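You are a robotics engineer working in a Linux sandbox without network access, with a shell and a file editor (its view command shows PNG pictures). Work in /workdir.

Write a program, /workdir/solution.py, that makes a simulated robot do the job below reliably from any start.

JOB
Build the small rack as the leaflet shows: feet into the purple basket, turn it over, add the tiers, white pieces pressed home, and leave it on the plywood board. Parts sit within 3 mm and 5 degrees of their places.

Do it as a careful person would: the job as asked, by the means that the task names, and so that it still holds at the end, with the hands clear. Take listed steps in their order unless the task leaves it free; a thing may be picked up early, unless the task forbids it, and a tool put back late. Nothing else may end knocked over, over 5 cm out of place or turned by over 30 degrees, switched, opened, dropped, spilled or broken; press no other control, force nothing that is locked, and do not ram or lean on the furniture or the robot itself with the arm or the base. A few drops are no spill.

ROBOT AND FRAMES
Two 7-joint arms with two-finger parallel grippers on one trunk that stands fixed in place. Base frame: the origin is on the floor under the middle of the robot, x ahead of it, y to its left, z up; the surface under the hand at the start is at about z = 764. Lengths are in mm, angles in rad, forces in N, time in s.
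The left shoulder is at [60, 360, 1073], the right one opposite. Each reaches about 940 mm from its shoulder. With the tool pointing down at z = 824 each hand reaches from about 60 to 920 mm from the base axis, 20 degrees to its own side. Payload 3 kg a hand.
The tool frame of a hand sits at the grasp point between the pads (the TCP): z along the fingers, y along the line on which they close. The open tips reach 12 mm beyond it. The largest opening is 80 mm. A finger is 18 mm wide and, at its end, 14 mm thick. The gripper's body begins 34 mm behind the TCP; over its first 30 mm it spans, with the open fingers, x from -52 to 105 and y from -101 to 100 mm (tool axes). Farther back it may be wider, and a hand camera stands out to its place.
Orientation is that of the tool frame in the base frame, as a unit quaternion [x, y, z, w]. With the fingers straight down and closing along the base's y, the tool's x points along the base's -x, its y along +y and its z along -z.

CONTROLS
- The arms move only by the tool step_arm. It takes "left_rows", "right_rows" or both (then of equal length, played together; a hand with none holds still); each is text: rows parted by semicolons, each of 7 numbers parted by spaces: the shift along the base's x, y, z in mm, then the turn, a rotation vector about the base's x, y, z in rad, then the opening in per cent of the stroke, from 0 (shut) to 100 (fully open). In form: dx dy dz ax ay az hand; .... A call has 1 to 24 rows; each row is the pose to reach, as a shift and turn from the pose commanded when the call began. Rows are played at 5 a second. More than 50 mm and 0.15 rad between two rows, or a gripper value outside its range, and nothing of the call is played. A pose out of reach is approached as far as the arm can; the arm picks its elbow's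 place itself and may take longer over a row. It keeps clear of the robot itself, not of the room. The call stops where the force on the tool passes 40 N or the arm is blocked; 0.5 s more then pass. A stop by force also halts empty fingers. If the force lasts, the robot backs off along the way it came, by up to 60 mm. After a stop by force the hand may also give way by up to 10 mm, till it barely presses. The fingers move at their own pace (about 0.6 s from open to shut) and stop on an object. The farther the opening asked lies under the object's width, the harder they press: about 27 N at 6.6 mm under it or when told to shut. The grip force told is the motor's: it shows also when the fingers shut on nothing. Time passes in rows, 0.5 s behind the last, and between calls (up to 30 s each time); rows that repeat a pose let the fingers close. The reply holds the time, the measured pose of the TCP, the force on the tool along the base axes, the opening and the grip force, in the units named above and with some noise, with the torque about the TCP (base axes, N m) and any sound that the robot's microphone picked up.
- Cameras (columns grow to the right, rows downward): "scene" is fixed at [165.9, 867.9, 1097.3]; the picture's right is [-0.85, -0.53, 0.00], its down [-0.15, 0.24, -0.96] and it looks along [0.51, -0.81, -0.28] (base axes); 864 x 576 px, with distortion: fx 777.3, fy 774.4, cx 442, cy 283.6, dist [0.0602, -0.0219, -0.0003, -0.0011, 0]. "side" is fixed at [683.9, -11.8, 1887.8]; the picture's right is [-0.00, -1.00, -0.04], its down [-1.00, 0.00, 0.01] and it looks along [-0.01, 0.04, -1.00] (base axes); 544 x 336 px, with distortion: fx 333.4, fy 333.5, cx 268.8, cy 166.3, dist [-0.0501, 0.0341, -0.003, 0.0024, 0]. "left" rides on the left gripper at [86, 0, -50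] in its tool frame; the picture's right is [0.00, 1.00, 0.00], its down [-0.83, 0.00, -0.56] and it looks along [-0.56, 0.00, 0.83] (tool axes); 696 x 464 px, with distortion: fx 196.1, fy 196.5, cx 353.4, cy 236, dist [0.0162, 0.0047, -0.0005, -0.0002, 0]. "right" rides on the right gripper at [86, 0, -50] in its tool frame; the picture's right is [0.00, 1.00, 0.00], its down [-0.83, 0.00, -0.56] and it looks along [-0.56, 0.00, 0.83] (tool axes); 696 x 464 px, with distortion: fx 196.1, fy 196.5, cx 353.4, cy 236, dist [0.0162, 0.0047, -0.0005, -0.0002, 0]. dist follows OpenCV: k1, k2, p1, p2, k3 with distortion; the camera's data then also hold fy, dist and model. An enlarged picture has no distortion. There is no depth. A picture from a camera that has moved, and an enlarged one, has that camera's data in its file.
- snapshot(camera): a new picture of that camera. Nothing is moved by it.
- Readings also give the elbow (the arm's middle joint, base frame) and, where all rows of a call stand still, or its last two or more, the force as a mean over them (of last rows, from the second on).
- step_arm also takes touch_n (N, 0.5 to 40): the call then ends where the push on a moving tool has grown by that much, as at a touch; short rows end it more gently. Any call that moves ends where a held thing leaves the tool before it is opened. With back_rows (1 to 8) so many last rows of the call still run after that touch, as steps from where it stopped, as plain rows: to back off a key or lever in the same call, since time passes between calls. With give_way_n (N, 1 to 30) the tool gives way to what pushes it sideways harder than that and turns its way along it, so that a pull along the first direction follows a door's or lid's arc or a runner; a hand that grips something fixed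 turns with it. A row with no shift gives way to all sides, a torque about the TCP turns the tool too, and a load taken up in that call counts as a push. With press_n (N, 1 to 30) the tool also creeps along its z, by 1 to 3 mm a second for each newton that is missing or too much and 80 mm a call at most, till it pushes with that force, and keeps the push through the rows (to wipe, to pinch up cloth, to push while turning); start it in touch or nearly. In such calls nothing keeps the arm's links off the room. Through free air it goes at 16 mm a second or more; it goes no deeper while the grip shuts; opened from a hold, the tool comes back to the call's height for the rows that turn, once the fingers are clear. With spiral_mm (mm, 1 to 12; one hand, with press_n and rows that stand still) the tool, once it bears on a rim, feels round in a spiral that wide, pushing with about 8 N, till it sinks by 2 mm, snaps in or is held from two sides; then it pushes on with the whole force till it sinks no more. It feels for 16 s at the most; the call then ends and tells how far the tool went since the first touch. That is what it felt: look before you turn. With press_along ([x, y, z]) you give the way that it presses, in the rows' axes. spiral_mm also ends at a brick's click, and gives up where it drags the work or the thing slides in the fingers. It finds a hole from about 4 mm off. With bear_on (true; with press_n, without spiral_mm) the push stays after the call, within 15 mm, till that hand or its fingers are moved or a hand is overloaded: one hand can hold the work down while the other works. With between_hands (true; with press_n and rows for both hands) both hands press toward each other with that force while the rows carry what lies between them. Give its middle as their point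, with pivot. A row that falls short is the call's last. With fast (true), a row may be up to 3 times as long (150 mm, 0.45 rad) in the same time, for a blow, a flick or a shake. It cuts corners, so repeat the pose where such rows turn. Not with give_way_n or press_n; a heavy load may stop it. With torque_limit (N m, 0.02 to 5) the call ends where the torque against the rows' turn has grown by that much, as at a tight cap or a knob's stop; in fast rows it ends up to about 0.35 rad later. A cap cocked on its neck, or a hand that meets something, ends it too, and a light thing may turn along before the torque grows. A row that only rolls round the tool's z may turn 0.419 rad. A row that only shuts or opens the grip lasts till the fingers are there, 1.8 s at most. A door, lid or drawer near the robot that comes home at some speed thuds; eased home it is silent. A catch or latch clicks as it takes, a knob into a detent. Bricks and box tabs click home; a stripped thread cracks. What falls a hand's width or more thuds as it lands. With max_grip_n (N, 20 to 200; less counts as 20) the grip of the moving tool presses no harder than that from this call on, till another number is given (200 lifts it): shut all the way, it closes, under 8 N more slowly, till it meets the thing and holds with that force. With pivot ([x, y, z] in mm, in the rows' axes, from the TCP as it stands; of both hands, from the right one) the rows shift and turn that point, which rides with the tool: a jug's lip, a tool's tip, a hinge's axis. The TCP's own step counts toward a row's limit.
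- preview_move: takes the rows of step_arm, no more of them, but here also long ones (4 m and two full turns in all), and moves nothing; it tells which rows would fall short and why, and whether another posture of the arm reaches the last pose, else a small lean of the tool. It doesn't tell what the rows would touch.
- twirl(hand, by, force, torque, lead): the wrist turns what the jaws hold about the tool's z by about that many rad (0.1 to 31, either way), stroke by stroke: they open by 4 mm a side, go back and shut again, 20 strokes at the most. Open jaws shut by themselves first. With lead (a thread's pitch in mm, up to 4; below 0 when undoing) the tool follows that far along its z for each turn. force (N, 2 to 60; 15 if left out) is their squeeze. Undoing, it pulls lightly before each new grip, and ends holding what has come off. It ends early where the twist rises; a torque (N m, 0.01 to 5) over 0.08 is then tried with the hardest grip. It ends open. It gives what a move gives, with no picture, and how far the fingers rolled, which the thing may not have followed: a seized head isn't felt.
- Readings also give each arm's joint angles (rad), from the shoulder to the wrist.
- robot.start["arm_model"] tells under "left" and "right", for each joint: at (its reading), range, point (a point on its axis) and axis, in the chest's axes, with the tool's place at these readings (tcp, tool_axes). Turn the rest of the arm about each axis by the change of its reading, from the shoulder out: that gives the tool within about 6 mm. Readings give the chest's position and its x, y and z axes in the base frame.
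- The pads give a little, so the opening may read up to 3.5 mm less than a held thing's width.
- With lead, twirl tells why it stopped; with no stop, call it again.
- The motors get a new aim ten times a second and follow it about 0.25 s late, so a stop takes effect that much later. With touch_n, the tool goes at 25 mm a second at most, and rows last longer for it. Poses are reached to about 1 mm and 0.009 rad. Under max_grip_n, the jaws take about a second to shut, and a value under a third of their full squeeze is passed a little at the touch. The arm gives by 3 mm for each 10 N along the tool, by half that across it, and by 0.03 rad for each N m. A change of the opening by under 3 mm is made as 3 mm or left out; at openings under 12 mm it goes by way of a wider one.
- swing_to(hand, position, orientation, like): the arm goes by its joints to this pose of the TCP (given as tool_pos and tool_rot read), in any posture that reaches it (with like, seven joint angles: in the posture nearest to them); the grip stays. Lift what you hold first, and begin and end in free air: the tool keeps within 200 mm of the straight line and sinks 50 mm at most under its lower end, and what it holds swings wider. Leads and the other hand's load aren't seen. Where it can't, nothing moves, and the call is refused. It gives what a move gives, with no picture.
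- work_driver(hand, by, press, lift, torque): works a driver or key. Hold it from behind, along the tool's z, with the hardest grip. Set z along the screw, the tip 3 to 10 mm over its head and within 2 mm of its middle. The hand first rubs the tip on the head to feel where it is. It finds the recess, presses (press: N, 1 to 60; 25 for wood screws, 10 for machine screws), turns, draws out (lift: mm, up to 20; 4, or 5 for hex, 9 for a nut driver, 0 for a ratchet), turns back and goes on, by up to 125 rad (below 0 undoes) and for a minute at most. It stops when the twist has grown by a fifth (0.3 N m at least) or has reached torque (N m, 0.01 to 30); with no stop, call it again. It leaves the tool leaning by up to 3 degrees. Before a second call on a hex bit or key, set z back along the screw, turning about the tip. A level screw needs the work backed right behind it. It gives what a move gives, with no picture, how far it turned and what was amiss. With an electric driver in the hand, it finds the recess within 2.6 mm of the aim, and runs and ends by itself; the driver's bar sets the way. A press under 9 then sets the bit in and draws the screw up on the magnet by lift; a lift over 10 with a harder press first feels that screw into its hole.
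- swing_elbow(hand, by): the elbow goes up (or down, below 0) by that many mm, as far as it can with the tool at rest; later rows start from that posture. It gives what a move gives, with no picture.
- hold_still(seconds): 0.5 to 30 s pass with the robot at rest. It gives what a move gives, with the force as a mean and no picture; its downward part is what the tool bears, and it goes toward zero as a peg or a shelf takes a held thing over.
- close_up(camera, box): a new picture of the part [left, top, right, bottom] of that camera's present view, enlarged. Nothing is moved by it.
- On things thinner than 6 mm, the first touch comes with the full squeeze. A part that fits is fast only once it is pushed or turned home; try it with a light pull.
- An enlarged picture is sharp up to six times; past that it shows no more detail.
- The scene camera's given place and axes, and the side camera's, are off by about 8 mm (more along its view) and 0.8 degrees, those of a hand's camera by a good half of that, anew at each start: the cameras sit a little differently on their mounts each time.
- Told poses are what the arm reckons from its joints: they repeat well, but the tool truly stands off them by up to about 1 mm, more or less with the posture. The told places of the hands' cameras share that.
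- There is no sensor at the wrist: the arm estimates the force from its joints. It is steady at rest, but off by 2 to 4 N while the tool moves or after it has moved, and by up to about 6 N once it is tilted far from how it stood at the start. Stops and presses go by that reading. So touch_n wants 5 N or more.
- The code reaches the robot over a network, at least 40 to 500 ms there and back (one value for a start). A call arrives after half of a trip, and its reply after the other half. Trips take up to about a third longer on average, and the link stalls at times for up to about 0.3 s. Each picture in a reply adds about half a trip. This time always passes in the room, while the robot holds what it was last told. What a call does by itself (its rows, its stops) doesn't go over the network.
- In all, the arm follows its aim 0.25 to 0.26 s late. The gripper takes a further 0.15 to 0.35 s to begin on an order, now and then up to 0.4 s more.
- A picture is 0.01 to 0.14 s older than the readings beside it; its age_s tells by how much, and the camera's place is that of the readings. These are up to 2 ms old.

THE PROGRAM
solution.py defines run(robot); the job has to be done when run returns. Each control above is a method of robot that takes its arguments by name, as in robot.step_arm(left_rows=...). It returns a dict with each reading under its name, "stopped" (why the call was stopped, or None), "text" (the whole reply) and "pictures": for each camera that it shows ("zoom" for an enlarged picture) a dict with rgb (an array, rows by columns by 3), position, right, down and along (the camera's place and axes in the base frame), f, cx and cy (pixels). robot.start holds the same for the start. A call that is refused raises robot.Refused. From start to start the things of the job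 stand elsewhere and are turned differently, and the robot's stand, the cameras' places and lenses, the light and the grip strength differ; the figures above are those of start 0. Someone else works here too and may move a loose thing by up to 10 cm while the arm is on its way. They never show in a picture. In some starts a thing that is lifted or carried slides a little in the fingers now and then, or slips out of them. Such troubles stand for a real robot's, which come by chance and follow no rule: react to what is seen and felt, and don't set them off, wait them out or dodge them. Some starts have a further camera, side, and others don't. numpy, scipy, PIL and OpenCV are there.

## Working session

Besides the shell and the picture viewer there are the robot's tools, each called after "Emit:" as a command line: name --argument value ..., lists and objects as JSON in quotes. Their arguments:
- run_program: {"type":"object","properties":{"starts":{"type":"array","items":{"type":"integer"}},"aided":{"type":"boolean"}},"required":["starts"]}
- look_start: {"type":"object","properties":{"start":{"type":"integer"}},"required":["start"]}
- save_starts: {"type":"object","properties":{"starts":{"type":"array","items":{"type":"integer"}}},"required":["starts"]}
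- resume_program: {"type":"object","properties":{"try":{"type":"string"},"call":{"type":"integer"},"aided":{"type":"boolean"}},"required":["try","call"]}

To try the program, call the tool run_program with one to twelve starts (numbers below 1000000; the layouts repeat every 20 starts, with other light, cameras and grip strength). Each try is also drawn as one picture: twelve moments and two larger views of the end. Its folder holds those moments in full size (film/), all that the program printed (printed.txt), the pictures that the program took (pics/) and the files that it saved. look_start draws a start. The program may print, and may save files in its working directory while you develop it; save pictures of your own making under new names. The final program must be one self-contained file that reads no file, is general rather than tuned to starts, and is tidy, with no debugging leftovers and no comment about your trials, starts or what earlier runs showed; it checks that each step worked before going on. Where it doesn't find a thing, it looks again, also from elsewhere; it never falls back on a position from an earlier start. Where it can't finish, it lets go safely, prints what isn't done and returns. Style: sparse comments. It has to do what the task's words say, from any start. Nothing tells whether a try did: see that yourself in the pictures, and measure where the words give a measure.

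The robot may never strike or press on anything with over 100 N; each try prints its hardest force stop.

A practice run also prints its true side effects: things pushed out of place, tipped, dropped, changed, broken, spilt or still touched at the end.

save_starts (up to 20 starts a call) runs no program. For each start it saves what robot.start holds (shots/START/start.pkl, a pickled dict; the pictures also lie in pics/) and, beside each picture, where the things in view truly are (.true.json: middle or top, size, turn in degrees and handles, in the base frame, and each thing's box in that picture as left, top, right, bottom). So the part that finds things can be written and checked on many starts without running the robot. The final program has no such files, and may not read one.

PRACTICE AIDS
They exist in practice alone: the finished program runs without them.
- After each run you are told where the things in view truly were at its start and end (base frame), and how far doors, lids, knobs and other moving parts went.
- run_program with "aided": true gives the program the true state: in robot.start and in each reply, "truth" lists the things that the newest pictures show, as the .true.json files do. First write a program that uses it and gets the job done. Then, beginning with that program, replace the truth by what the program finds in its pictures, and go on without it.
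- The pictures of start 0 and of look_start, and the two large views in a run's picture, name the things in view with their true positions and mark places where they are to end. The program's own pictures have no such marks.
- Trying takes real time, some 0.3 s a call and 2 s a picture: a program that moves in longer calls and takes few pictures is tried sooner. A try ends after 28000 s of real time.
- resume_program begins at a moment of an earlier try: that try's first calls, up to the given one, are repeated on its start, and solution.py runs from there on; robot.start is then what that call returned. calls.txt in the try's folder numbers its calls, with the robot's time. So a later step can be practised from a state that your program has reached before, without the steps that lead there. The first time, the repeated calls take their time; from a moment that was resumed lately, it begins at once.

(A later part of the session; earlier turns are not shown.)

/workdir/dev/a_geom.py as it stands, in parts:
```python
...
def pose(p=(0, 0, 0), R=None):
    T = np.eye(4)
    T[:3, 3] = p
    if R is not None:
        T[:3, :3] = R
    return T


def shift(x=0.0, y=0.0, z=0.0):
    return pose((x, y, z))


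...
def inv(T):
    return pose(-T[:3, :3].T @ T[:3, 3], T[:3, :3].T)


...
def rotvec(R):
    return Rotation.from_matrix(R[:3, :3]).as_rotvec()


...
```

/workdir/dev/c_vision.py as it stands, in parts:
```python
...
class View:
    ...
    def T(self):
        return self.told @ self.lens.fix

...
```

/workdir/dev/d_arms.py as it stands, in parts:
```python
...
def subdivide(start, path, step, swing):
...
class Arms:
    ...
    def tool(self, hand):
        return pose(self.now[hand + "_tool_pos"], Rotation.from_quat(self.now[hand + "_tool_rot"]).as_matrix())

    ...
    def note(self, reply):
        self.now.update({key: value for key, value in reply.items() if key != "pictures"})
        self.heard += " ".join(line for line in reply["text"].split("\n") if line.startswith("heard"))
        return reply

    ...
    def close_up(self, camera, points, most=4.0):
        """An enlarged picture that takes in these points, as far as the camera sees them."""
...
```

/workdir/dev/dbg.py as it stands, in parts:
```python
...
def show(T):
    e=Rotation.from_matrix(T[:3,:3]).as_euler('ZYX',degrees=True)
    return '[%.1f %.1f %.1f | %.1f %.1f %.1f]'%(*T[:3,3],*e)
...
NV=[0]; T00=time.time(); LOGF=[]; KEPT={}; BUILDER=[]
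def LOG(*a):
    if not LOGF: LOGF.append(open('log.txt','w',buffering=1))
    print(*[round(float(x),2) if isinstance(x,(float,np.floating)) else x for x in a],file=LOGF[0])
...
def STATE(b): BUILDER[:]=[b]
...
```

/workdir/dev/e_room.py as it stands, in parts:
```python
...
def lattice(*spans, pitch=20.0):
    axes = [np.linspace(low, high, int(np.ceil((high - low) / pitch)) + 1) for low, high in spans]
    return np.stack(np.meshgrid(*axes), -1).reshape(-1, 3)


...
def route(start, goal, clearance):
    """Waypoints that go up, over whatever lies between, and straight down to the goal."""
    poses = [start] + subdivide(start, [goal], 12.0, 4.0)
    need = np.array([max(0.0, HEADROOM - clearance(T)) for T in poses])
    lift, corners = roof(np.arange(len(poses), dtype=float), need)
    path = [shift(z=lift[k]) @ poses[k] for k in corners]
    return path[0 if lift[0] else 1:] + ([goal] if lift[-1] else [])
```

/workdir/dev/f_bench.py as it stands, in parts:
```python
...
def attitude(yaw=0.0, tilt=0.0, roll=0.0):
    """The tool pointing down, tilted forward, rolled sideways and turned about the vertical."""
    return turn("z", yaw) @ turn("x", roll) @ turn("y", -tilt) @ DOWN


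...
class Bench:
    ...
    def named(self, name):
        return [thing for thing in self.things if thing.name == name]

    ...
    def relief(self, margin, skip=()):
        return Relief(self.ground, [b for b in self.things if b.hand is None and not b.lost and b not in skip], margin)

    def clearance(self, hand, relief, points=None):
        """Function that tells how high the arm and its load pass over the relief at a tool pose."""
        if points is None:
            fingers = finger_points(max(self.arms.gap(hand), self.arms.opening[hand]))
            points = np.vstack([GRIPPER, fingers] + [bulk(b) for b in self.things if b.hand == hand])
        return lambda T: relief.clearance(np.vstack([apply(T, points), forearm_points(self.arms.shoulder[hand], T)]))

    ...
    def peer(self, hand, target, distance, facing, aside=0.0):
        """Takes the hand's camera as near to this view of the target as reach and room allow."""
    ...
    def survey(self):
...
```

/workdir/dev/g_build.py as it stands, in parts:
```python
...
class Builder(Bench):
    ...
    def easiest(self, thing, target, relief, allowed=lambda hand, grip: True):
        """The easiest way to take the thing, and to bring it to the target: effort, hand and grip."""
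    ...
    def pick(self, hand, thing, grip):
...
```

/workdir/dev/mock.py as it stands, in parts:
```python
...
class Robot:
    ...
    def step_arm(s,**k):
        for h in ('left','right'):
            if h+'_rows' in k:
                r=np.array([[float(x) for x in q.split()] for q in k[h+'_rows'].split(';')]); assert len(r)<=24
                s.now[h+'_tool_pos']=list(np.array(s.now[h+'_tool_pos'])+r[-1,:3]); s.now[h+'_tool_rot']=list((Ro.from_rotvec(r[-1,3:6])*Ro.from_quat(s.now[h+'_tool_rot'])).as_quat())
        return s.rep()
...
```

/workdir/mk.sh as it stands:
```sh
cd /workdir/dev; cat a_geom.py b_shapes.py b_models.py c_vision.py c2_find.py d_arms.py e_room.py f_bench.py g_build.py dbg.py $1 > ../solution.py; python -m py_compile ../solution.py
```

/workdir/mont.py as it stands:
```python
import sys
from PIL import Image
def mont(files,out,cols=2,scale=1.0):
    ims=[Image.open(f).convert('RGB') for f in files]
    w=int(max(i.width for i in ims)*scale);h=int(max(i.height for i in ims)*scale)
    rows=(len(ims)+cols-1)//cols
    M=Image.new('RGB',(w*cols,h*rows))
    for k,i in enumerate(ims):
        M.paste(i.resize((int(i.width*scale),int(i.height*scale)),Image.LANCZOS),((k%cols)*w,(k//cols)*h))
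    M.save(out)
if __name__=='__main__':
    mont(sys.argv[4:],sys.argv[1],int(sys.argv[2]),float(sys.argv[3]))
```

Emit:
run_program --starts '[24,25,26,29,32,33,34,36]'

```text
start 24: the program ran to its end; ended at 657 s after 426 calls; force stops 0; side effects: none; picture: runs/012_start24/film.png
truly, at the start (base frame, mm): plywood board top [585.0, 210.0, 772.0], turned -90.0 degrees; purple basket middle [605.0, 210.0, 795.0], turned -90.0 degrees; small pink basket middle [497.0, 485.0, 795.0], turned -90.0 degrees; small blue basket middle [497.0, -65.0, 795.0], turned -90.0 degrees; small foot panel middle [665.0, 385.0, 801.0], turned -90.0 degrees; small foot panel middle [665.0, 35.0, 801.0], turned -90.0 degrees; small side panel middle [665.0, 505.0, 821.0], turned -90.0 degrees; small side panel middle [665.0, -85.0, 821.0], turned -90.0 degrees; small side panel middle [665.0, 565.0, 821.0], turned -90.0 degrees; small side panel middle [665.0, -145.0, 821.0], turned -90.0 degrees; arched handle middle [665.0, 445.0, 800.0], turned -90.0 degrees; arched handle middle [665.0, -25.0, 800.0], turned -90.0 degrees; rack parts board middle [585.0, 210.0, 774.0], turned -90.0 degrees; right tool box catch middle [788.0, -477.0, 896.0], turned to 0.0 degrees (shut 0.0, open 100.0); rack leaflet middle [862.0, 175.0, 897.0], turned -90.0 degrees; yellow t-shirt middle [512.0, -600.0, 786.0], its own corners (two of the hem, then the upper outer ends) [[461.0, -623.0, 767.0], [516.0, -594.0, 766.0], [544.0, -662.0, 765.0], [468.0, -485.0, 765.0]], the middle of its top edge [557.0, -565.0, 766.0], 22% lying open
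truly, at the end (base frame, mm): purple basket middle [512.0, 167.0, 821.0], turned 91.0 degrees; small pink basket middle [513.0, 167.0, 923.0], turned -89.0 degrees; small blue basket middle [513.0, 167.0, 1025.0], turned -89.0 degrees; small foot panel middle [514.0, 82.0, 800.0], turned 91.0 degrees; small foot panel middle [512.0, 252.0, 800.0], turned 91.0 degrees; small side panel middle [512.0, 252.0, 881.0], turned -89.0 degrees; small side panel middle [514.0, 82.0, 983.0], turned -89.0 degrees; small side panel middle [512.0, 252.0, 983.0], turned -89.0 degrees; small side panel middle [514.0, 82.0, 881.0], turned -89.0 degrees; arched handle middle [513.0, 252.0, 1064.0], turned -89.0 degrees; arched handle middle [515.0, 82.0, 1064.0], turned -89.0 degrees
truly, parts that move: right tool box catch turns from 0 (shut) to 100 (open) degrees: 0 at the start, 0 to 0 on the way, 0 at the end
Trouble: the handle part is not home
Trouble: the handle part is not home
Trouble: the handle part is not home
Trouble: the handle part is not home
end 657.3 1348

start 25: the program ran to its end; ended at 174 s after 116 calls; force stops 0; side effects: none; picture: runs/012_start25/film.png
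truly, at the start (base frame, mm): plywood board top [635.0, 160.0, 772.0], turned -90.0 degrees; purple basket middle [655.0, 160.0, 795.0], turned -90.0 degrees; small pink basket middle [547.0, 435.0, 795.0], turned -90.0 degrees; small blue basket middle [547.0, -115.0, 795.0], turned -90.0 degrees; small foot panel middle [715.0, 335.0, 801.0], turned -90.0 degrees; small foot panel middle [715.0, -15.0, 801.0], turned -90.0 degrees; small side panel middle [715.0, 455.0, 821.0], turned -90.0 degrees; small side panel middle [715.0, -135.0, 821.0], turned -90.0 degrees; small side panel middle [715.0, 515.0, 821.0], turned -90.0 degrees; small side panel middle [715.0, -195.0, 821.0], turned -90.0 degrees; arched handle middle [715.0, 395.0, 800.0], turned -90.0 degrees; arched handle middle [715.0, -75.0, 800.0], turned -90.0 degrees; rack parts board middle [635.0, 160.0, 774.0], turned -90.0 degrees; rack leaflet middle [942.0, 230.0, 897.0], turned -94.0 degrees
truly, at the end (base frame, mm): plywood board top [635.0, 160.0, 772.0], turned -90.0 degrees; purple basket middle [656.0, 164.0, 795.0], turned -89.0 degrees; small pink basket middle [547.0, 435.0, 795.0], turned -90.0 degrees; small blue basket middle [547.0, -115.0, 795.0], turned -90.0 degrees; small foot panel middle [657.0, 79.0, 816.0], turned -89.0 degrees; small foot panel middle [655.0, 250.0, 816.0], turned -89.0 degrees; small side panel middle [715.0, 455.0, 821.0], turned -90.0 degrees; small side panel middle [715.0, -135.0, 821.0], turned -90.0 degrees; small side panel middle [715.0, 515.0, 821.0], turned -90.0 degrees; small side panel middle [715.0, -195.0, 821.0], turned -90.0 degrees; arched handle middle [715.0, 395.0, 800.0], turned -90.0 degrees; arched handle middle [715.0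, -75.0, 800.0], turned -90.0 degrees; rack parts board middle [635.0, 160.0, 774.0], turned -90.0 degrees; rack leaflet middle [942.0, 230.0, 897.0], turned -94.0 degrees
truly, parts that move: right tool box catch turns from 0 (shut) to 100 (open) degrees: 0 at the start, 0 to 0 on the way, 0 at the end
Trouble: the foot part is not seen in its place
Trouble: the foot part is not seen in its place
Trouble: the foot part is not seen in its place
Trouble: the foot part is not seen in its place
Trouble: the foot part is not seen in its place
not done
end 164.6 280

start 26: the program ran to its end; ended at 469 s after 297 calls; force stops 0; side effects: none; picture: runs/012_start26/film.png
truly, at the start (base frame, mm): plywood board top [635.0, 160.0, 772.0], turned -90.0 degrees; purple basket middle [655.0, 160.0, 795.0], turned -90.0 degrees; small pink basket middle [547.0, 435.0, 795.0], turned -90.0 degrees; small blue basket middle [547.0, -115.0, 795.0], turned -90.0 degrees; small foot panel middle [715.0, 335.0, 801.0], turned -90.0 degrees; small foot panel middle [715.0, -15.0, 801.0], turned -90.0 degrees; small side panel middle [715.0, 455.0, 821.0], turned -90.0 degrees; small side panel middle [715.0, -135.0, 821.0], turned -90.0 degrees; small side panel middle [715.0, 515.0, 821.0], turned -90.0 degrees; small side panel middle [715.0, -195.0, 821.0], turned -90.0 degrees; arched handle middle [715.0, 395.0, 800.0], turned -90.0 degrees; arched handle middle [715.0, -75.0, 800.0], turned -90.0 degrees; rack parts board middle [635.0, 160.0, 774.0], turned -90.0 degrees; rack leaflet middle [942.0, 138.0, 897.0], turned -91.0 degrees
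truly, at the end (base frame, mm): purple basket middle [563.0, 117.0, 821.0], turned 87.0 degrees; small pink basket middle [563.0, 117.0, 923.0], turned -93.0 degrees; small blue basket middle [563.0, 116.0, 1025.0], turned -93.0 degrees; small foot panel middle [568.0, 202.0, 800.0], turned 87.0 degrees; small foot panel middle [558.0, 32.0, 800.0], turned 87.0 degrees; small side panel middle [568.0, 201.0, 983.0], turned -93.0 degrees; small side panel middle [558.0, 32.0, 983.0], turned -93.0 degrees; small side panel middle [568.0, 202.0, 881.0], turned -93.0 degrees; small side panel middle [558.0, 32.0, 881.0], turned -93.0 degrees; arched handle middle [568.0, 201.0, 1064.0], turned -93.0 degrees; arched handle middle [558.0, 31.0, 1064.0], turned -93.0 degrees
truly, parts that move: right tool box catch turns from 0 (shut) to 100 (open) degrees: 0 at the start, 0 to 0 on the way, 0 at the end
end 469.0 863

start 29: the program ran to its end; ended at 477 s after 317 calls; force stops 0; side effects: none; picture: runs/012_start29/film.png
truly, at the start (base frame, mm): plywood board top [635.0, 160.0, 772.0], turned -90.0 degrees; purple basket middle [655.0, 160.0, 795.0], turned -90.0 degrees; small pink basket middle [547.0, 435.0, 795.0], turned -90.0 degrees; small blue basket middle [547.0, -115.0, 795.0], turned -90.0 degrees; small foot panel middle [715.0, 335.0, 801.0], turned -90.0 degrees; small foot panel middle [715.0, -15.0, 801.0], turned -90.0 degrees; small side panel middle [715.0, 455.0, 821.0], turned -90.0 degrees; small side panel middle [715.0, -135.0, 821.0], turned -90.0 degrees; small side panel middle [715.0, 515.0, 821.0], turned -90.0 degrees; small side panel middle [715.0, -195.0, 821.0], turned -90.0 degrees; arched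 handle middle [715.0, 395.0, 800.0], turned -90.0 degrees; arched handle middle [715.0, -75.0, 800.0], turned -90.0 degrees; right tool box catch middle [838.0, -527.0, 896.0], turned to 0.0 degrees (shut 0.0, open 100.0); rack parts board middle [635.0, 160.0, 774.0], turned -90.0 degrees; yellow t-shirt middle [562.0, -650.0, 786.0], its own corners (two of the hem, then the upper outer ends) [[511.0, -673.0, 767.0], [566.0, -644.0, 766.0], [594.0, -712.0, 765.0], [518.0, -535.0, 765.0]], the middle of its top edge [607.0, -615.0, 766.0], 22% lying open; rack leaflet middle [953.0, 167.0, 897.0], turned -89.0 degrees
truly, at the end (base frame, mm): purple basket middle [562.0, 122.0, 821.0], turned 90.0 degrees; small pink basket middle [562.0, 122.0, 923.0], turned -90.0 degrees; small blue basket middle [562.0, 122.0, 1025.0], turned -90.0 degrees; small foot panel middle [563.0, 207.0, 800.0], turned 90.0 degrees; small foot panel middle [562.0, 37.0, 800.0], turned 90.0 degrees; small side panel middle [563.0, 207.0, 881.0], turned -90.0 degrees; small side panel middle [562.0, 37.0, 881.0], turned -90.0 degrees; small side panel middle [563.0, 207.0, 983.0], turned -90.0 degrees; small side panel middle [562.0, 37.0, 983.0], turned -90.0 degrees; arched handle middle [563.0, 207.0, 1064.0], turned -90.0 degrees; arched handle middle [562.0, 37.0, 1064.0], turned -90.0 degrees
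truly, parts that move: right tool box catch turns from 0 (shut) to 100 (open) degrees: 0 at the start, 0 to 0 on the way, 0 at the end
Trouble: the right arm fell short
end 477.1 909

start 32: the program ran to its end; ended at 552 s after 316 calls; force stops 0; side effects: none; picture: runs/012_start32/film.png
truly, at the start (base frame, mm): purple basket middle [705.0, 210.0, 795.0], turned -90.0 degrees; small pink basket middle [597.0, 485.0, 795.0], turned -90.0 degrees; small blue basket middle [597.0, -65.0, 795.0], turned -90.0 degrees; small foot panel middle [765.0, 385.0, 801.0], turned -90.0 degrees; small foot panel middle [765.0, 35.0, 801.0], turned -90.0 degrees; small side panel middle [765.0, 505.0, 821.0], turned -90.0 degrees; small side panel middle [765.0, -85.0, 821.0], turned -90.0 degrees; small side panel middle [765.0, 565.0, 821.0], turned -90.0 degrees; small side panel middle [765.0, -145.0, 821.0], turned -90.0 degrees; arched handle middle [765.0, 445.0, 800.0], turned -90.0 degrees; arched handle middle [765.0, -25.0, 800.0], turned -90.0 degrees; rack parts board middle [685.0, 210.0, 774.0], turned -90.0 degrees; right tool box catch middle [888.0, -477.0, 896.0], turned to 0.0 degrees (shut 0.0, open 100.0)
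truly, at the end (base frame, mm): plywood board top [685.0, 210.0, 772.0], turned -90.0 degrees; purple basket middle [615.0, 164.0, 821.0], turned 90.0 degrees; small pink basket middle [616.0, 164.0, 923.0], turned -90.0 degrees; small blue basket middle [616.0, 164.0, 1025.0], turned -90.0 degrees; small foot panel middle [615.0, 249.0, 800.0], turned 90.0 degrees; small foot panel middle [616.0, 79.0, 800.0], turned 90.0 degrees; small side panel middle [615.0, 249.0, 983.0], turned -90.0 degrees; small side panel middle [616.0, 79.0, 983.0], turned -90.0 degrees; small side panel middle [615.0, 249.0, 881.0], turned -90.0 degrees; small side panel middle [616.0, 79.0, 881.0], turned -90.0 degrees; arched handle middle [615.0, 249.0, 1064.0], turned -90.0 degrees; arched handle middle [616.0, 79.0, 1064.0], turned -90.0 degrees
truly, parts that move: right tool box catch turns from 0 (shut) to 100 (open) degrees: 0 at the start, 0 to 0 on the way, 0 at the end
Trouble: the blue part is not where it was
end 551.8 978

start 33: the program ran to its end; ended at 538 s after 371 calls; force stops 0; side effects: none; picture: runs/012_start33/film.png
truly, at the start (base frame, mm): plywood board top [635.0, 110.0, 772.0], turned -90.0 degrees; purple basket middle [655.0, 110.0, 795.0], turned -90.0 degrees; small pink basket middle [547.0, 385.0, 795.0], turned -90.0 degrees; small blue basket middle [547.0, -165.0, 795.0], turned -90.0 degrees; small foot panel middle [715.0, 285.0, 801.0], turned -90.0 degrees; small foot panel middle [715.0, -65.0, 801.0], turned -90.0 degrees; small side panel middle [715.0, 405.0, 821.0], turned -90.0 degrees; small side panel middle [715.0, -185.0, 821.0], turned -90.0 degrees; small side panel middle [715.0, 465.0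, 821.0], turned -90.0 degrees; small side panel middle [715.0, -245.0, 821.0], turned -90.0 degrees; arched handle middle [715.0, 345.0, 800.0], turned -90.0 degrees; arched handle middle [715.0, -125.0, 800.0], turned -90.0 degrees; rack parts board middle [635.0, 110.0, 774.0], turned -90.0 degrees; right tool box catch middle [838.0, -577.0, 896.0], turned to 0.0 degrees (shut 0.0, open 100.0); yellow t-shirt middle [562.0, -700.0, 786.0], its own corners (two of the hem, then the upper outer ends) [[511.0, -723.0, 767.0], [566.0, -694.0, 766.0], [594.0, -762.0, 765.0], [518.0, -585.0, 765.0]], the middle of its top edge [607.0, -665.0, 766.0], 22% lying open
truly, at the end (base frame, mm): purple basket middle [568.0, 65.0, 821.0], turned 90.0 degrees; small pink basket middle [568.0, 65.0, 923.0], turned -90.0 degrees; small blue basket middle [569.0, 65.0, 1025.0], turned -90.0 degrees; small foot panel middle [568.0, -20.0, 800.0], turned 90.0 degrees; small foot panel middle [568.0, 150.0, 800.0], turned 90.0 degrees; small side panel middle [568.0, 150.0, 983.0], turned -90.0 degrees; small side panel middle [568.0, -20.0, 881.0], turned -90.0 degrees; small side panel middle [568.0, 150.0, 881.0], turned -90.0 degrees; small side panel middle [568.0, -20.0, 983.0], turned -90.0 degrees; arched handle middle [569.0, 150.0, 1064.0], turned -90.0 degrees; arched handle middle [569.0, -20.0, 1064.0], turned -90.0 degrees
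truly, parts that move: right tool box catch turns from 0 (shut) to 100 (open) degrees: 0 at the start, 0 to 0 on the way, 0 at the end
Trouble: the blue part is not where it was
Trouble: the handle part is not home
Trouble: the handle part is not home
end 538.4 1061

start 34: the program ran to its end; ended at 553 s after 314 calls; force stops 0; side effects: none; picture: runs/012_start34/film.png
truly, at the start (base frame, mm): plywood board top [585.0, 160.0, 772.0], turned -90.0 degrees; purple basket middle [605.0, 160.0, 795.0], turned -90.0 degrees; small pink basket middle [497.0, 435.0, 795.0], turned -90.0 degrees; small blue basket middle [497.0, -115.0, 795.0], turned -90.0 degrees; small foot panel middle [665.0, 335.0, 801.0], turned -90.0 degrees; small foot panel middle [665.0, -15.0, 801.0], turned -90.0 degrees; small side panel middle [665.0, 455.0, 821.0], turned -90.0 degrees; small side panel middle [665.0, -135.0, 821.0], turned -90.0 degrees; small side panel middle [665.0, 515.0, 821.0], turned -90.0 degrees; small side panel middle [665.0, -195.0, 821.0], turned -90.0 degrees; arched handle middle [665.0, 395.0, 800.0], turned -90.0 degrees; arched handle middle [665.0, -75.0, 800.0], turned -90.0 degrees; rack parts board middle [585.0, 160.0, 774.0], turned -90.0 degrees; rack leaflet middle [891.0, 141.0, 897.0], turned -93.0 degrees
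truly, at the end (base frame, mm): plywood board top [585.0, 160.0, 772.0], turned -90.0 degrees; purple basket middle [511.0, 120.0, 821.0], turned 89.0 degrees; small pink basket middle [511.0, 120.0, 923.0], turned -91.0 degrees; small blue basket middle [512.0, 120.0, 1025.0], turned -91.0 degrees; small foot panel middle [510.0, 35.0, 800.0], turned 89.0 degrees; small foot panel middle [512.0, 205.0, 800.0], turned 89.0 degrees; small side panel middle [512.0, 205.0, 983.0], turned -91.0 degrees; small side panel middle [510.0, 35.0, 881.0], turned -91.0 degrees; small side panel middle [512.0, 205.0, 881.0], turned -91.0 degrees; small side panel middle [511.0, 35.0, 983.0], turned -91.0 degrees; arched handle middle [513.0, 205.0, 1064.0], turned -91.0 degrees; arched handle middle [511.0, 35.0, 1064.0], turned -91.0 degrees
truly, parts that move: right tool box catch turns from 0 (shut) to 100 (open) degrees: 0 at the start, 0 to 0 on the way, 0 at the end
Trouble: stopped in row 4 (right hand): the held thing left the tool; the commanded pose is now the measured one
end 552.6 1011

start 36: the program ran to its end; ended at 575 s after 309 calls; force stops 0; side effects: none; picture: runs/012_start36/film.png
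truly, at the start (base frame, mm): purple basket middle [755.0, 110.0, 795.0], turned -90.0 degrees; small pink basket middle [647.0, 385.0, 795.0], turned -90.0 degrees; small blue basket middle [647.0, -165.0, 795.0], turned -90.0 degrees; small foot panel middle [815.0, 285.0, 801.0], turned -90.0 degrees; small foot panel middle [815.0, -65.0, 801.0], turned -90.0 degrees; small side panel middle [815.0, 405.0, 821.0], turned -90.0 degrees; small side panel middle [815.0, -185.0, 821.0], turned -90.0 degrees; small side panel middle [815.0, 465.0, 821.0], turned -90.0 degrees; small side panel middle [815.0, -245.0, 821.0], turned -90.0 degrees; arched handle middle [815.0, 345.0, 800.0], turned -90.0 degrees; arched handle middle [815.0, -125.0, 800.0], turned -90.0 degrees; rack parts board middle [735.0, 110.0, 774.0], turned -90.0 degrees
truly, at the end (base frame, mm): plywood board top [735.0, 110.0, 772.0], turned -90.0 degrees; purple basket middle [661.0, 70.0, 821.0], turned 92.0 degrees; small pink basket middle [661.0, 70.0, 923.0], turned -88.0 degrees; small blue basket middle [661.0, 70.0, 1025.0], turned -88.0 degrees; small foot panel middle [664.0, -15.0, 800.0], turned 92.0 degrees; small foot panel middle [658.0, 155.0, 800.0], turned 92.0 degrees; small side panel middle [658.0, 155.0, 881.0], turned -88.0 degrees; small side panel middle [664.0, -15.0, 983.0], turned -88.0 degrees; small side panel middle [659.0, 155.0, 983.0], turned -88.0 degrees; small side panel middle [664.0, -15.0, 881.0], turned -88.0 degrees; arched handle middle [659.0, 155.0, 1064.0], turned -88.0 degrees; arched handle middle [664.0, -15.0, 1064.0], turned -88.0 degrees
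truly, parts that move: right tool box catch turns from 0 (shut) to 100 (open) degrees: 0 at the start, 0 to 0 on the way, 0 at the end
Trouble: the foot part is not seen in its place
end 574.9 999
```

```bash
cd /workdir/runs; grep -B9 -A12 -m1 TROUBLE 012_start34/log.txt | cut -c1-260; echo; echo ==== 29; grep -B6 -A5 -m1 TROUBLE 012_start29/log.txt | cut -c1-200
```

```text
      #228 t408 r p[ 435. -115.  852.] e[ 0.4 -0.3  0. ] a[ 0.2 -0.  -0.5] F[ 1.  1. -0.] gap38.2 st335 q[ 1.6  0.2 -0.9  2.6  0.3  0.2 -1.2] 
confirm blue [496.2 -114.7 818.7 | 89.9 0.0 0.1] 0.87 v060_right
      #230 t409 r p[ 437. -115.  834.] e[ 0.3 -0.5 -0.4] a[ 0.2  0.  -0.4] F[1. 1. 1.] gap38.2 st339 q[ 1.4  0.3 -0.7  2.6  0.4  0.2 -1.2] 
      #231 t411 r p[ 441. -115.  810.] e[ 0.6 -0.3 -0.4] a[ 0.3 -0.1 -0.4] F[-0.  2. -1.] gap38.2 st346 q[ 1.3  0.3 -0.6  2.6  0.5  0.2 -1.3] 
      #232 t414 r p[ 441. -115.  810.] e[ 0.6 -0.3 -0.2] a[-0.3 -0.3 -0.4] F[-1.  2. -1.] gap9.0 st346 q[ 1.3  0.4 -0.6  2.6  0.5  0.2 -1.3] 
gap 9.0
      #233 t415 r p[ 441. -115.  826.] e[ 0.3  0.1 -0.7] a[-0.1 -0.1 -0.4] F[-0.  1. -1.] gap9.0 st343 q[ 1.4  0.3 -0.7  2.6  0.4  0.2 -1.3] 
SEAT right 7 [455.2 119.6 1040.4 | 89.2 0.2 -9.0] 540.2 415.1
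      #234 t417 r p[ 444. -102.  923.] e[ -76.5 -222.1 -170.3] a[0.1 0.1 0.5] F[-0.  1. -3.] gap0.0 st352 q[ 1.9 -0.1 -1.3  2.6 -0.5  0.5 -0.6] EXTRA ['stopped in row 4 (right hand): the held thing left the tool; the commanded pose is now the measured one']
TROUBLE stopped in row 4 (right hand): the held thing left the tool; the commanded pose is now the measured one heard: snap
      #239 t421 l p[ 380.  529. 1172.] e[0.2 0.3 0.3] a[0. 0. 0.] F[ 1. -1. -0.] gap24.2 st411 q[-0.1 -0.7 -0.3  2.4 -0.2  1.4 -0.3] 
DROPPED blue [498.8 -102.1 930.9 | 90.0 -0.2 0.5] heard: snap
      #240 t423 r p[ 444. -102.  923.] e[ 0.1 -0.2  0. ] a[0.1 0.1 0. ] F[ 0.  1. -2.] gap24.2 st352 q[ 1.9 -0.1 -1.3  2.6 -0.5  0.5 -0.6] 
      #241 t426 r p[ 438. -103. 1078.] e[ 0.2 -0.2 -0.1] a[-0.1 -0.2 -0.1] F[0. 3. 0.] gap24.2 st473 q[ 1.6 -0.3 -1.   2.2 -0.1  1.3  0.7] 
spot blue [447.9 -109.3 817.7 | 89.3 -0.1 -0.3] [0.0, 0.89, 0.58]
      #243 t429 r p[ 433. -110.  979.] e[ 0.  0. -0.] a[-0.1 -0.2  0. ] F[-1.  3.  1.] gap24.2 st427 q[ 1.6 -0.1 -1.1  2.3  0.   1.1  0.5] 
spot blue [448.1 -108.9 818.1 | 89.5 -0.1 -0.0] [0.0, 0.9, 0.31]
PICK right blue [392.6 -108.4 810.1 | 89.5 -0.1 -9.0] 312.02 429.3
      #245 t434 r p[ 386. -109.  852.] e[ 0.3 -0.2 -0. ] a[0.2 0.  0. ] F[ 1.  2. -0.] gap37.8 st300 q[ 1.7  0.1 -1.   2.8 -0.1  0.2 -0.8] 
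confirm blue [447.5 -108.7 818.5 | 89.4 -0.0 -0.1] 0.88 v067_right
      #247 t436 r p[ 388. -109.  834.] e[ 0.2 -0.5 -0.4] a[ 0.2  0.1 -0.1] F[-0.  1. -0.] gap37.8 st304 q[ 1.5  0.2 -0.8  2.8  0.1  0.1 -1. ] 
      #248 t438 r p[ 392. -109.  810.] e[ 0.1 -0.4 -0.6] a[ 0.2  0.1 -0.1] F[1. 2. 1.] gap37.8 st312 q[ 1.3  0.3 -0.5  2.7  0.3  0.1 -1.1] 

==== 29
      #231 t351 r p[ 490. -115.  810.] e[-0.2  0.1  0.1] a[ 0.2 -0.3  0.1] F[1. 1. 1.] gap38.0 st386 q[ 2.4 -0.8 -2.   2.4 -1.4  0.8 -0.1] 
      #232 t353 r p[ 490. -114.  811.] e[-0.1  0.2  0.2] a[ 0.2 -0.3  0.1] F[1. 2. 0.] gap9.0 st386 q[ 2.4 -0.8 -2.   2.4 -1.4  0.8 -0.1] 
gap 9.0
      #233 t354 r p[ 490. -114.  826.] e[ 0.1  0.2 -0. ] a[ 0.2 -0.3  0.1] F[ 1.  2. -3.] gap9.0 st384 q[ 2.4 -0.8 -2.   2.4 -1.4  0.8 -0.1] 
SEAT right 7 [505.8 121.9 1040.4 | 90.2 -0.3 -9.0] 570.0 354.3
      #234 t358 r p[ 558.   84. 1092.] e[-12.9 -37.8  -1.8] a[-0.3 -0.1  0.1] F[-1.  1. -1.] gap9.0 st595 q[ 2.9 -0.9 -1.6  1.6 -1.1  1.5 -0.3] EXTRA ['right hand out of reach, approached as far as th
TROUBLE the right arm fell short heard: snap
      #239 t360 l p[ 380.  530. 1172.] e[0.3 0.  0.7] a[0. 0. 0.] F[0. 0. 1.] gap24.1 st411 q[-0.2 -0.7 -0.3  2.4 -0.2  1.4 -0.3] 
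      #240 t364 r p[ 380. -370. 1172.] e[-0.2  0.2  0.7] a[-0.1 -0.5 -0. ] F[ 0.  2. -1.] gap9.0 st383 q[ 1.3 -1.3 -0.7  2.4 -0.7  1.8  0.8] 
SEAT right 7 [505.8 121.9 1040.4 | 90.2 -0.3 -9.0] 570.0 365.7
      #242 t369 r p[ 570.  122. 1093.] e[-0.9 -0.4 -0.5] a[ 0.   0.2 -0. ] F[0. 2. 1.] gap9.0 st628 q[ 0.6  0.4  0.2  1.5 -0.2  1.1 -0.7] 
held blue [-0.6 0.4 1.7 | 0.1 -1.5 1.1] 0.84 v065_right
```

```bash
cd /workdir/runs; for s in 24 25 33 36 32; do echo ==== $s; grep -v '^      #' 012_start$s/log.txt | grep -v '^  push' | grep -B3 -A2 TROUBLE | cut -c1-120 | head -34; done; grep -h 'held first' 012*/log.txt
```

```text
==== 24
misfit handle [0.3 0.3 2.7 | -0.2 0.4 0.1] 0.81 0.93 v067_left
misfit handle [0.2 0.3 2.5 | -0.2 0.4 0.2] 0.79 0.94 v068_left
misfit handle [0.3 0.5 3.8 | -0.2 0.8 0.2] 0.76 0.93 v069_left
TROUBLE the handle part is not home 
misfit handle [0.2 0.4 2.3 | -0.2 0.2 0.2] 0.82 0.94 v074_left
misfit handle [0.2 0.3 3.2 | -0.2 0.7 0.1] 0.78 0.93 v075_left
misfit handle [0.2 0.3 2.2 | -0.2 0.3 0.1] 0.8 0.95 v076_left
TROUBLE the handle part is not home 
misfit handle [0.2 0.3 2.0 | -0.1 0.0 0.1] 0.8 0.94 v081_left
misfit handle [0.3 0.3 3.1 | -0.2 0.6 0.1] 0.78 0.94 v082_left
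misfit handle [0.2 0.2 3.1 | -0.1 0.6 -0.0] 0.81 0.93 v083_left
TROUBLE the handle part is not home 
misfit handle [0.2 0.2 3.1 | -0.1 0.6 0.0] 0.78 0.94 v088_left
misfit handle [0.3 0.5 2.8 | -0.3 0.4 0.3] 0.74 0.93 v089_left
misfit handle [0.3 0.2 4.9 | -0.1 1.4 -0.1] 0.79 0.93 v090_left
TROUBLE the handle part is not home 
misfit handle [0.3 0.2 2.1 | -0.1 -0.1 0.0] 0.8 0.94 v095_left
misfit handle [0.2 0.3 1.5 | -0.2 -0.1 0.1] 0.79 0.94 v096_left
==== 25
held foot [-0.3 0.4 0.5 | -0.2 0.1 -0.4] 0.94 v033_left
confirm purple [654.6 160.1 772.6 | 90.2 -0.2 180.0] 0.98 v033_left
misfit foot [-2.9 0.9 13.1 | 0.5 -2.7 0.3] 0.34 0.57 v034_left
TROUBLE the foot part is not seen in its place heard: snap
misfit foot [3.9 -3.3 -1.7 | 0.1 -1.4 -4.6] 0.34 0.53 v039_left
TROUBLE the foot part is not seen in its place heard: snap
misfit foot [4.5 -3.8 -1.6 | 0.3 -2.5 -5.6] 0.38 0.54 v044_left
TROUBLE the foot part is not seen in its place heard: snap
misfit foot [4.0 -3.3 -1.9 | 0.1 -2.2 -4.5] 0.39 0.54 v049_left
TROUBLE the foot part is not seen in its place heard: snap
misfit foot [3.8 -3.7 -1.8 | 0.3 -2.2 -5.2] 0.34 0.54 v054_left
TROUBLE the foot part is not seen in its place heard: snap
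==== 33
misfit side [-0.1 -0.1 0.2 | 0.1 0.2 0.3] 0.91 0.95 v059_right
PICK right blue [491.2 -165.8 810.3 | 90.1 -0.0 -9.0] 363.3 352.4
confirm blue [544.1 -167.4 818.7 | 89.6 0.2 -0.1] 0.49 v060_right
TROUBLE the blue part is not where it was heard: snap
spot blue [543.1 -217.7 818.6 | 89.9 -0.4 -0.5] [0.0, 0.94, 0.72]
spot blue [544.6 -217.2 818.2 | 89.9 -0.1 0.1] [0.0, 0.96, 0.49]
--
misfit handle [0.1 0.4 3.1 | -0.3 1.1 0.1] 0.79 0.93 v074_left
misfit handle [0.1 0.1 2.4 | -0.1 0.5 0.1] 0.82 0.94 v075_left
misfit handle [0.1 0.1 2.1 | -0.2 0.4 -0.0] 0.84 0.93 v076_left
TROUBLE the handle part is not home 
misfit handle [0.2 0.1 2.9 | -0.2 0.6 -0.0] 0.83 0.95 v081_left
misfit handle [0.1 0.1 1.9 | -0.1 0.3 0.1] 0.82 0.95 v082_left
misfit handle [0.0 0.2 2.1 | -0.2 0.5 0.3] 0.84 0.94 v083_left
TROUBLE the handle part is not home 
misfit handle [0.1 0.1 1.4 | -0.2 0.1 0.3] 0.84 0.96 v088_left
PICK right handle [714.4 -125.4 823.7 | 0.2 -0.2 0.2] 607.58 499.1
==== 36
held foot [-0.2 -0.4 0.4 | -0.0 -0.1 -0.2] 1.0 v029_left
confirm purple [754.8 109.6 772.3 | 89.9 0.1 -179.9] 0.98 v029_left
misfit foot [1.3 -4.0 -1.1 | -0.3 0.3 -1.6] 0.43 0.42 v030_left
TROUBLE the foot part is not seen in its place heard: snap
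misfit foot [0.0 -0.1 0.7 | -0.1 -0.1 -1.9] 0.94 0.93 v035_left
PICK right foot [815.7 -66.1 819.6 | -0.1 -21.0 0.1] 665.18 144.8
==== 32
misfit side [0.3 0.1 0.1 | -0.0 -0.1 0.4] 0.85 0.92 v059_right
PICK left blue [541.7 -64.4 810.4 | -90.0 -0.1 9.1] 534.37 402.6
confirm blue [606.2 -73.7 817.1 | 90.7 -0.2 -0.2] 0.29 v060_left
TROUBLE the blue part is not where it was heard: snap
spot blue [607.4 -112.1 818.6 | 89.9 -0.5 -0.1] [0.0, 0.93, 0.69]
spot blue [607.7 -112.1 818.6 | 89.8 -0.1 -0.1] [0.0, 0.93, 0.32]
```

```bash
cd /workdir/runs; grep -B22 -m1 TROUBLE 012_start25/log.txt | cut -c1-170; echo; grep -B18 -m1 TROUBLE 012_start36/log.txt | cut -c1-170
```

```text
held foot [0.4 -0.5 -0.4 | 0.5 -0.1 -1.3] 0.93 v032_left
confirm purple [654.9 159.7 772.0 | 90.1 0.0 -180.0] 0.96 v032_left
      #79 t144 l p[655. 245. 852.] e[0.3 0.1 0.4] a[-0.  -0.3  0.3] F[-2. -2.  2.] gap5.1 st493 q[ 0.1  0.5  0.1  2.1 -0.2  0.5  0.3] 
held foot [-0.3 0.4 0.5 | -0.2 0.1 -0.4] 0.94 v033_left
confirm purple [654.6 160.1 772.6 | 90.2 -0.2 180.0] 0.98 v033_left
      #81 t146 l p[654. 244. 849.] e[0.3 0.2 0.5] a[-0.3 -0.  -0.1] F[-2. -1.  2.] gap5.1 st494 q[ 0.1  0.5  0.1  2.1 -0.2  0.5  0.4] 
      #82 t148 l p[654. 244. 845.] e[0.  0.3 0.8] a[-0.3 -0.  -0.1] F[-1. -1.  3.] gap5.1 st494 q[ 0.1  0.5  0.1  2.1 -0.2  0.5  0.4] 
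  push [0.  0.3 9.8] [-1. -1.  3.] 
      #83 t149 l p[655. 244. 842.] e[0.5 0.4 2.1] a[-0.3 -0.  -0.1] F[-1. -1.  7.] gap5.1 st495 q[ 0.1  0.5  0.1  2.1 -0.2  0.5  0.4] 
  push [0.4 0.2 7.1] [-1. -1.  7.] 
      #84 t151 l p[654. 244. 840.] e[0.5 0.6 4.1] a[-0.2 -0.1 -0.1] F[-1.  0.  9.] gap5.1 st494 q[ 0.1  0.5  0.1  2.1 -0.2  0.5  0.4] 
  push [0.1 0.2 5.1] [-1.  0.  9.] 
      #85 t152 l p[655. 244. 839.] e[1.2 0.5 6.7] a[-0.2 -0.1 -0.1] F[-2.  0. 14.] gap5.1 st495 q[ 0.1  0.5  0.1  2.1 -0.2  0.4  0.4] 
  push [ 0.6 -0.1  3.7] [-2.  0. 14.] 
      #86 t154 l p[655. 244. 835.] e[2.1 0.4 6.7] a[-0.3 -0.3 -0.2] F[-2. -1. 14.] gap5.1 st495 q[ 0.1  0.5  0.1  2.1 -0.2  0.4  0.4] EXTRA ['heard: snap']
  push [ 1.  -0.1 -0.3] [-2. -1. 14.] heard: snap
      #87 t156 l p[655. 244. 834.] e[ 2.9  0.1 10.2] a[-0.3 -0.1 -0.1] F[ 0. -2. 20.] gap5.1 st496 q[ 0.1  0.5  0.1  2.1 -0.2  0.4  0.4] 
  push [ 1.  -0.3 -0.8] [ 0. -2. 20.] heard: snap
      #88 t157 l p[655. 244. 835.] e[-0.3  0.1  0.6] a[-0.2 -0.2 -0. ] F[-1. -1.  1.] gap5.1 st495 q[ 0.1  0.5  0.1  2.1 -0.2  0.4  0.4] 
      #89 t159 l p[655. 244. 835.] e[-0.3  0.1  0.7] a[-0.3 -0.2 -0. ] F[-1. -1.  2.] gap18.0 st495 q[ 0.1  0.5  0.1  2.1 -0.2  0.4  0.4] 
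      #90 t160 l p[650. 243. 877.] e[0.  0.6 1. ] a[-0.3 -0.2 -0. ] F[-0. -2.  3.] gap18.0 st488 q[ 0.1  0.4  0.1  2.1 -0.2  0.5  0.3] 
misfit foot [-2.9 0.9 13.1 | 0.5 -2.7 0.3] 0.34 0.57 v034_left
TROUBLE the foot part is not seen in its place heard: snap

      #59 t124 l p[755. 195. 851.] e[-0.3  0.5 -0.1] a[-0.4 -0.1  0.1] F[-2.  0. -1.] gap4.9 st604 q[ 0.2  0.7  0.   1.6 -0.1  0.7  0.3] 
held foot [-0.2 -0.4 0.4 | -0.0 -0.1 -0.2] 1.0 v029_left
confirm purple [754.8 109.6 772.3 | 89.9 0.1 -179.9] 0.98 v029_left
      #61 t127 l p[755. 195. 848.] e[0.  0.6 0.7] a[-0.3 -0.  -0.1] F[-1.  1. -1.] gap4.9 st606 q[ 0.2  0.7  0.   1.6 -0.1  0.7  0.3] 
      #62 t128 l p[755. 195. 844.] e[0.  0.5 0.8] a[-0.3 -0.  -0.1] F[ 1. -1.  0.] gap4.9 st606 q[ 0.2  0.7  0.   1.6 -0.1  0.7  0.3] 
  push [0.  0.5 9.8] [ 1. -1.  0.] 
      #63 t130 l p[755. 195. 841.] e[0.  1.  2.6] a[-0.2 -0.3 -0.1] F[0. 0. 4.] gap4.9 st606 q[ 0.2  0.7  0.   1.6 -0.1  0.7  0.3] 
  push [0.  0.6 7.6] [0. 0. 4.] 
      #64 t132 l p[756. 194. 840.] e[0.5 0.7 4.7] a[-0.3 -0.  -0.1] F[-2.  1.  8.] gap4.9 st607 q[ 0.2  0.7  0.   1.6 -0.1  0.7  0.3] 
  push [ 0.5 -0.2  5.7] [-2.  1.  8.] 
      #65 t133 l p[756. 194. 838.] e[0.9 0.3 7.7] a[-0.2 -0.3 -0.1] F[-2.  3. 12.] gap4.9 st606 q[ 0.2  0.8  0.   1.6 -0.1  0.7  0.3] 
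  push [ 0.4 -0.5  4.7] [-2.  3. 12.] 
      #66 t135 l p[756. 194. 834.] e[ 1.4 -0.   7.5] a[-0.3 -0.4 -0.1] F[-2.  1. 13.] gap4.9 st606 q[ 0.2  0.8  0.   1.6 -0.1  0.7  0.3] EXTRA ['heard: snap']
  push [ 0.6 -0.4  0.5] [-2.  1. 13.] heard: snap
      #67 t136 l p[756. 194. 834.] e[-0.2  0.2  0.1] a[-0.3  0.1 -0. ] F[-1. -1. -0.] gap4.9 st606 q[ 0.2  0.8  0.   1.6 -0.1  0.7  0.3] 
      #68 t138 l p[756. 194. 834.] e[-0.2  0.2  0. ] a[-0.3  0.  -0. ] F[-1. -1. -2.] gap17.8 st606 q[ 0.2  0.8  0.   1.6 -0.1  0.7  0.3] 
      #69 t140 l p[751. 193. 876.] e[0.2 0.2 0.5] a[-0.3  0.  -0. ] F[-2. -0. -2.] gap17.8 st600 q[ 0.2  0.7  0.   1.6 -0.1  0.7  0.3] 
misfit foot [1.3 -4.0 -1.1 | -0.3 0.3 -1.6] 0.43 0.42 v030_left
TROUBLE the foot part is not seen in its place heard: snap
```

```bash
cd /workdir/runs/; python /workdir/mont.py /workdir/tmp/m.png 2 0.8 012_start24/v067_left_misfit.jpg 012_start24/v090_left_misfit.jpg 012_start25/v034_left_misfit.jpg 012_start36/v030_left_misfit.jpg
```

```text
(no output)
```

View /workdir/tmp/m.png

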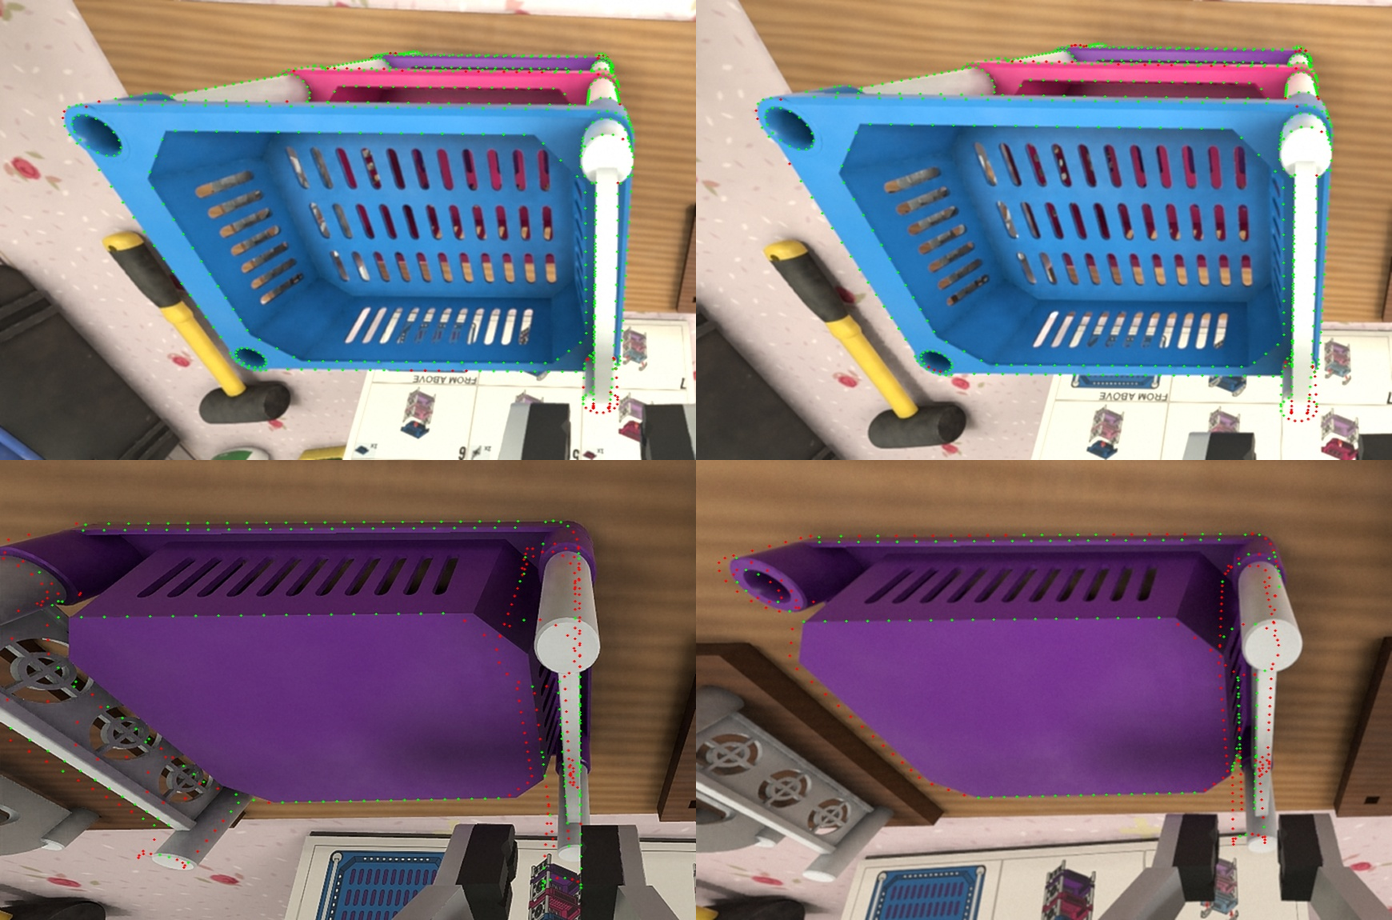

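```bash
cd /workdir/runs; for d in 011* 012*; do echo -n "$d: "; grep -E '^(confirm purple|SEAT)' $d/log.txt | awk '/SEAT/{printf " |%s%s t%d ",substr($2,1,1),$3,$9} /confirm/{gsub(/\[/,"",$3); printf "(%s,%s)",$3,$4}' | cut -c1-125; echo; done | grep .
```

```text
011_start21:  |l0 t0 (604.5,109.8)(604.2,109.9) |r1 t0 (605.8,111.7)(605.6,111.9)(606.6,109.7)(511.8,71.3) |l3 t0 (511.6,70.7)(511.5,70.9)
011_start22:  |l0 t0 (655.6,209.6)(655.6,210.1) |l1 t0 (656.4,210.5)(656.1,210.4)(658.0,210.7)(559.1,160.6) |l3 t0 (560.6,161.8)(560.4,161
011_start23:  |l0 t0 (654.9,160.9)(654.5,161.1) |l1 t0 (655.5,159.8)(655.5,159.9)(656.1,159.7)(558.5,116.9) |l3 t0 (557.4,118.3)(557.5,118
011_start30:  |l1 t-7 (755.1,209.4)(754.9,209.6) |l0 t-13 (755.0,209.8)(754.8,209.5)(756.0,209.0)(662.0,166.0) |l3 t-7 (662.0,165.2)(661.9
012_start24:  |l0 t0 (604.8,209.4)(605.2,209.6) |l1 t0 (605.7,209.5)(606.0,209.4)(605.8,209.3)(506.6,167.1) |l3 t0 (507.1,167.6)(507.4,167
012_start25:  |l1 t0 (654.7,159.9)(654.6,159.7) |l0 t-7 (654.9,159.7)(654.6,160.1)
012_start26:  |l1 t0 (654.3,159.3)(654.4,159.5) |l0 t0 (654.9,159.1)(655.1,159.7)(655.3,158.3)(559.2,118.5) |l3 t0 (559.3,117.5)(559.3,117
012_start29:  |l1 t0 (654.7,159.6)(654.5,159.7) |l0 t0 (654.9,159.7)(654.6,159.6)(655.5,158.8)(558.3,120.2) |l3 t0 (558.7,120.3)(558.7,120
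012_start32:  |l1 t0 (704.5,209.3)(704.5,209.7) |l0 t-7 (704.9,208.9)(704.7,209.4)(705.3,208.3)(611.5,165.4) |l3 t0 (611.4,164.1)(611.1,16
012_start33:  |l0 t0 (655.2,109.8)(655.3,109.9) |r1 t0 (655.3,109.8)(655.4,109.8)(656.4,109.6)(561.7,65.9) |l3 t0 (562.8,66.4)(562.7,66.4)
012_start34:  |l0 t0 (604.8,160.4)(604.6,160.3) |l1 t0 (606.0,160.4)(606.2,160.1)(606.1,160.3)(507.6,118.8) |l3 t0 (508.1,119.5)(508.1,119
012_start36:  |l0 t-6 (755.1,109.7)(754.8,109.6) |r1 t-20 (756.8,113.6)(756.7,113.7)(755.6,114.6)(659.5,67.5) |l3 t-7 (658.1,68.9)(658.0,6
```

```bash
cd /workdir/dev && cat > exp_drop.py <<'E'
def drop_on_way(b,hand,path,share):
    a=b.arms; rows=subdivide(a.aim[hand],path,45,8); k=max(0,int(share*len(rows)))
    rows=rows[:k+2]
    txt=";".join("%.2f %.2f %.2f %.5f %.5f %.5f %.1f"%(*(T[:3,3]-a.aim[hand][:3,3]),*rotvec(T@inv(a.aim[hand])),0 if i<k-2 else 22) for i,T in enumerate(rows))
    r=a.note(a.robot.step_arm(**{hand+'_rows':txt})); a.aim[hand]=a.tool(hand); a.opening[hand]=18
    LOG('drop',k,len(rows),show(a.tool(hand)),r['text'][-200:].replace('\n',' | '))
def run(robot):
    b=Builder(robot); STATE(b); a=b.arms
    rng=np.random.default_rng(int(abs(robot.start['left_tool_pos'][0])*10))
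    b.survey(); b.rack=b.named('purple')[0]
    site=b.site()
    for n,kind in enumerate(('foot','foot','side','side','side','side','handle','handle')):
        parts=[p for p in b.named(kind) if not p.lost]
        sgn=1 if n%2==0 else -1
        parts=[p for p in parts if (p.T[1,3]-b.board[1,3])*sgn>0]; part=parts[rng.integers(len(parts))]
        try:
            _,hand,grip=b.easiest(part,None,b.relief(6))
            b.pick(hand,part,grip)
        except Exception as e:
            LOG('skip',e); part.lost=True; continue
        goal=shift(*(b.rack.T[:2,3]+(0,85*sgn)),b.level+(100 if kind=='foot' else 190))@pose(R=a.aim[hand][:3,:3])
        path=route(a.aim[hand],goal,b.clearance(hand,b.relief(16)))
        drop_on_way(b,hand,path,rng.uniform(0.1,0.9))
        part.T,part.hand,part.lost=a.tool(hand)@part.T,None,True
        b.things.remove(part)
        LOG('DROPPED',kind,show(part.T),NV[0]+1)
        for f in ((0,-30,0),(0,5,0),(60,0,0),(-60,0,0)):
            try:
                b.peer(hand,np.r_[part.T[:2,3],b.level],300,attitude(*f))
            except Trouble as e: LOG('peer',e)
            a.close_up(hand,lattice((-150,150),(-150,150),(0,60),pitch=400)+np.r_[part.T[:2,3],b.level])
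        pickle.dump(dict(board=b.board,ground=b.ground),open('board.pkl','wb'))
E
sh ../mk.sh exp_drop.py
```

```text
(no output)
```

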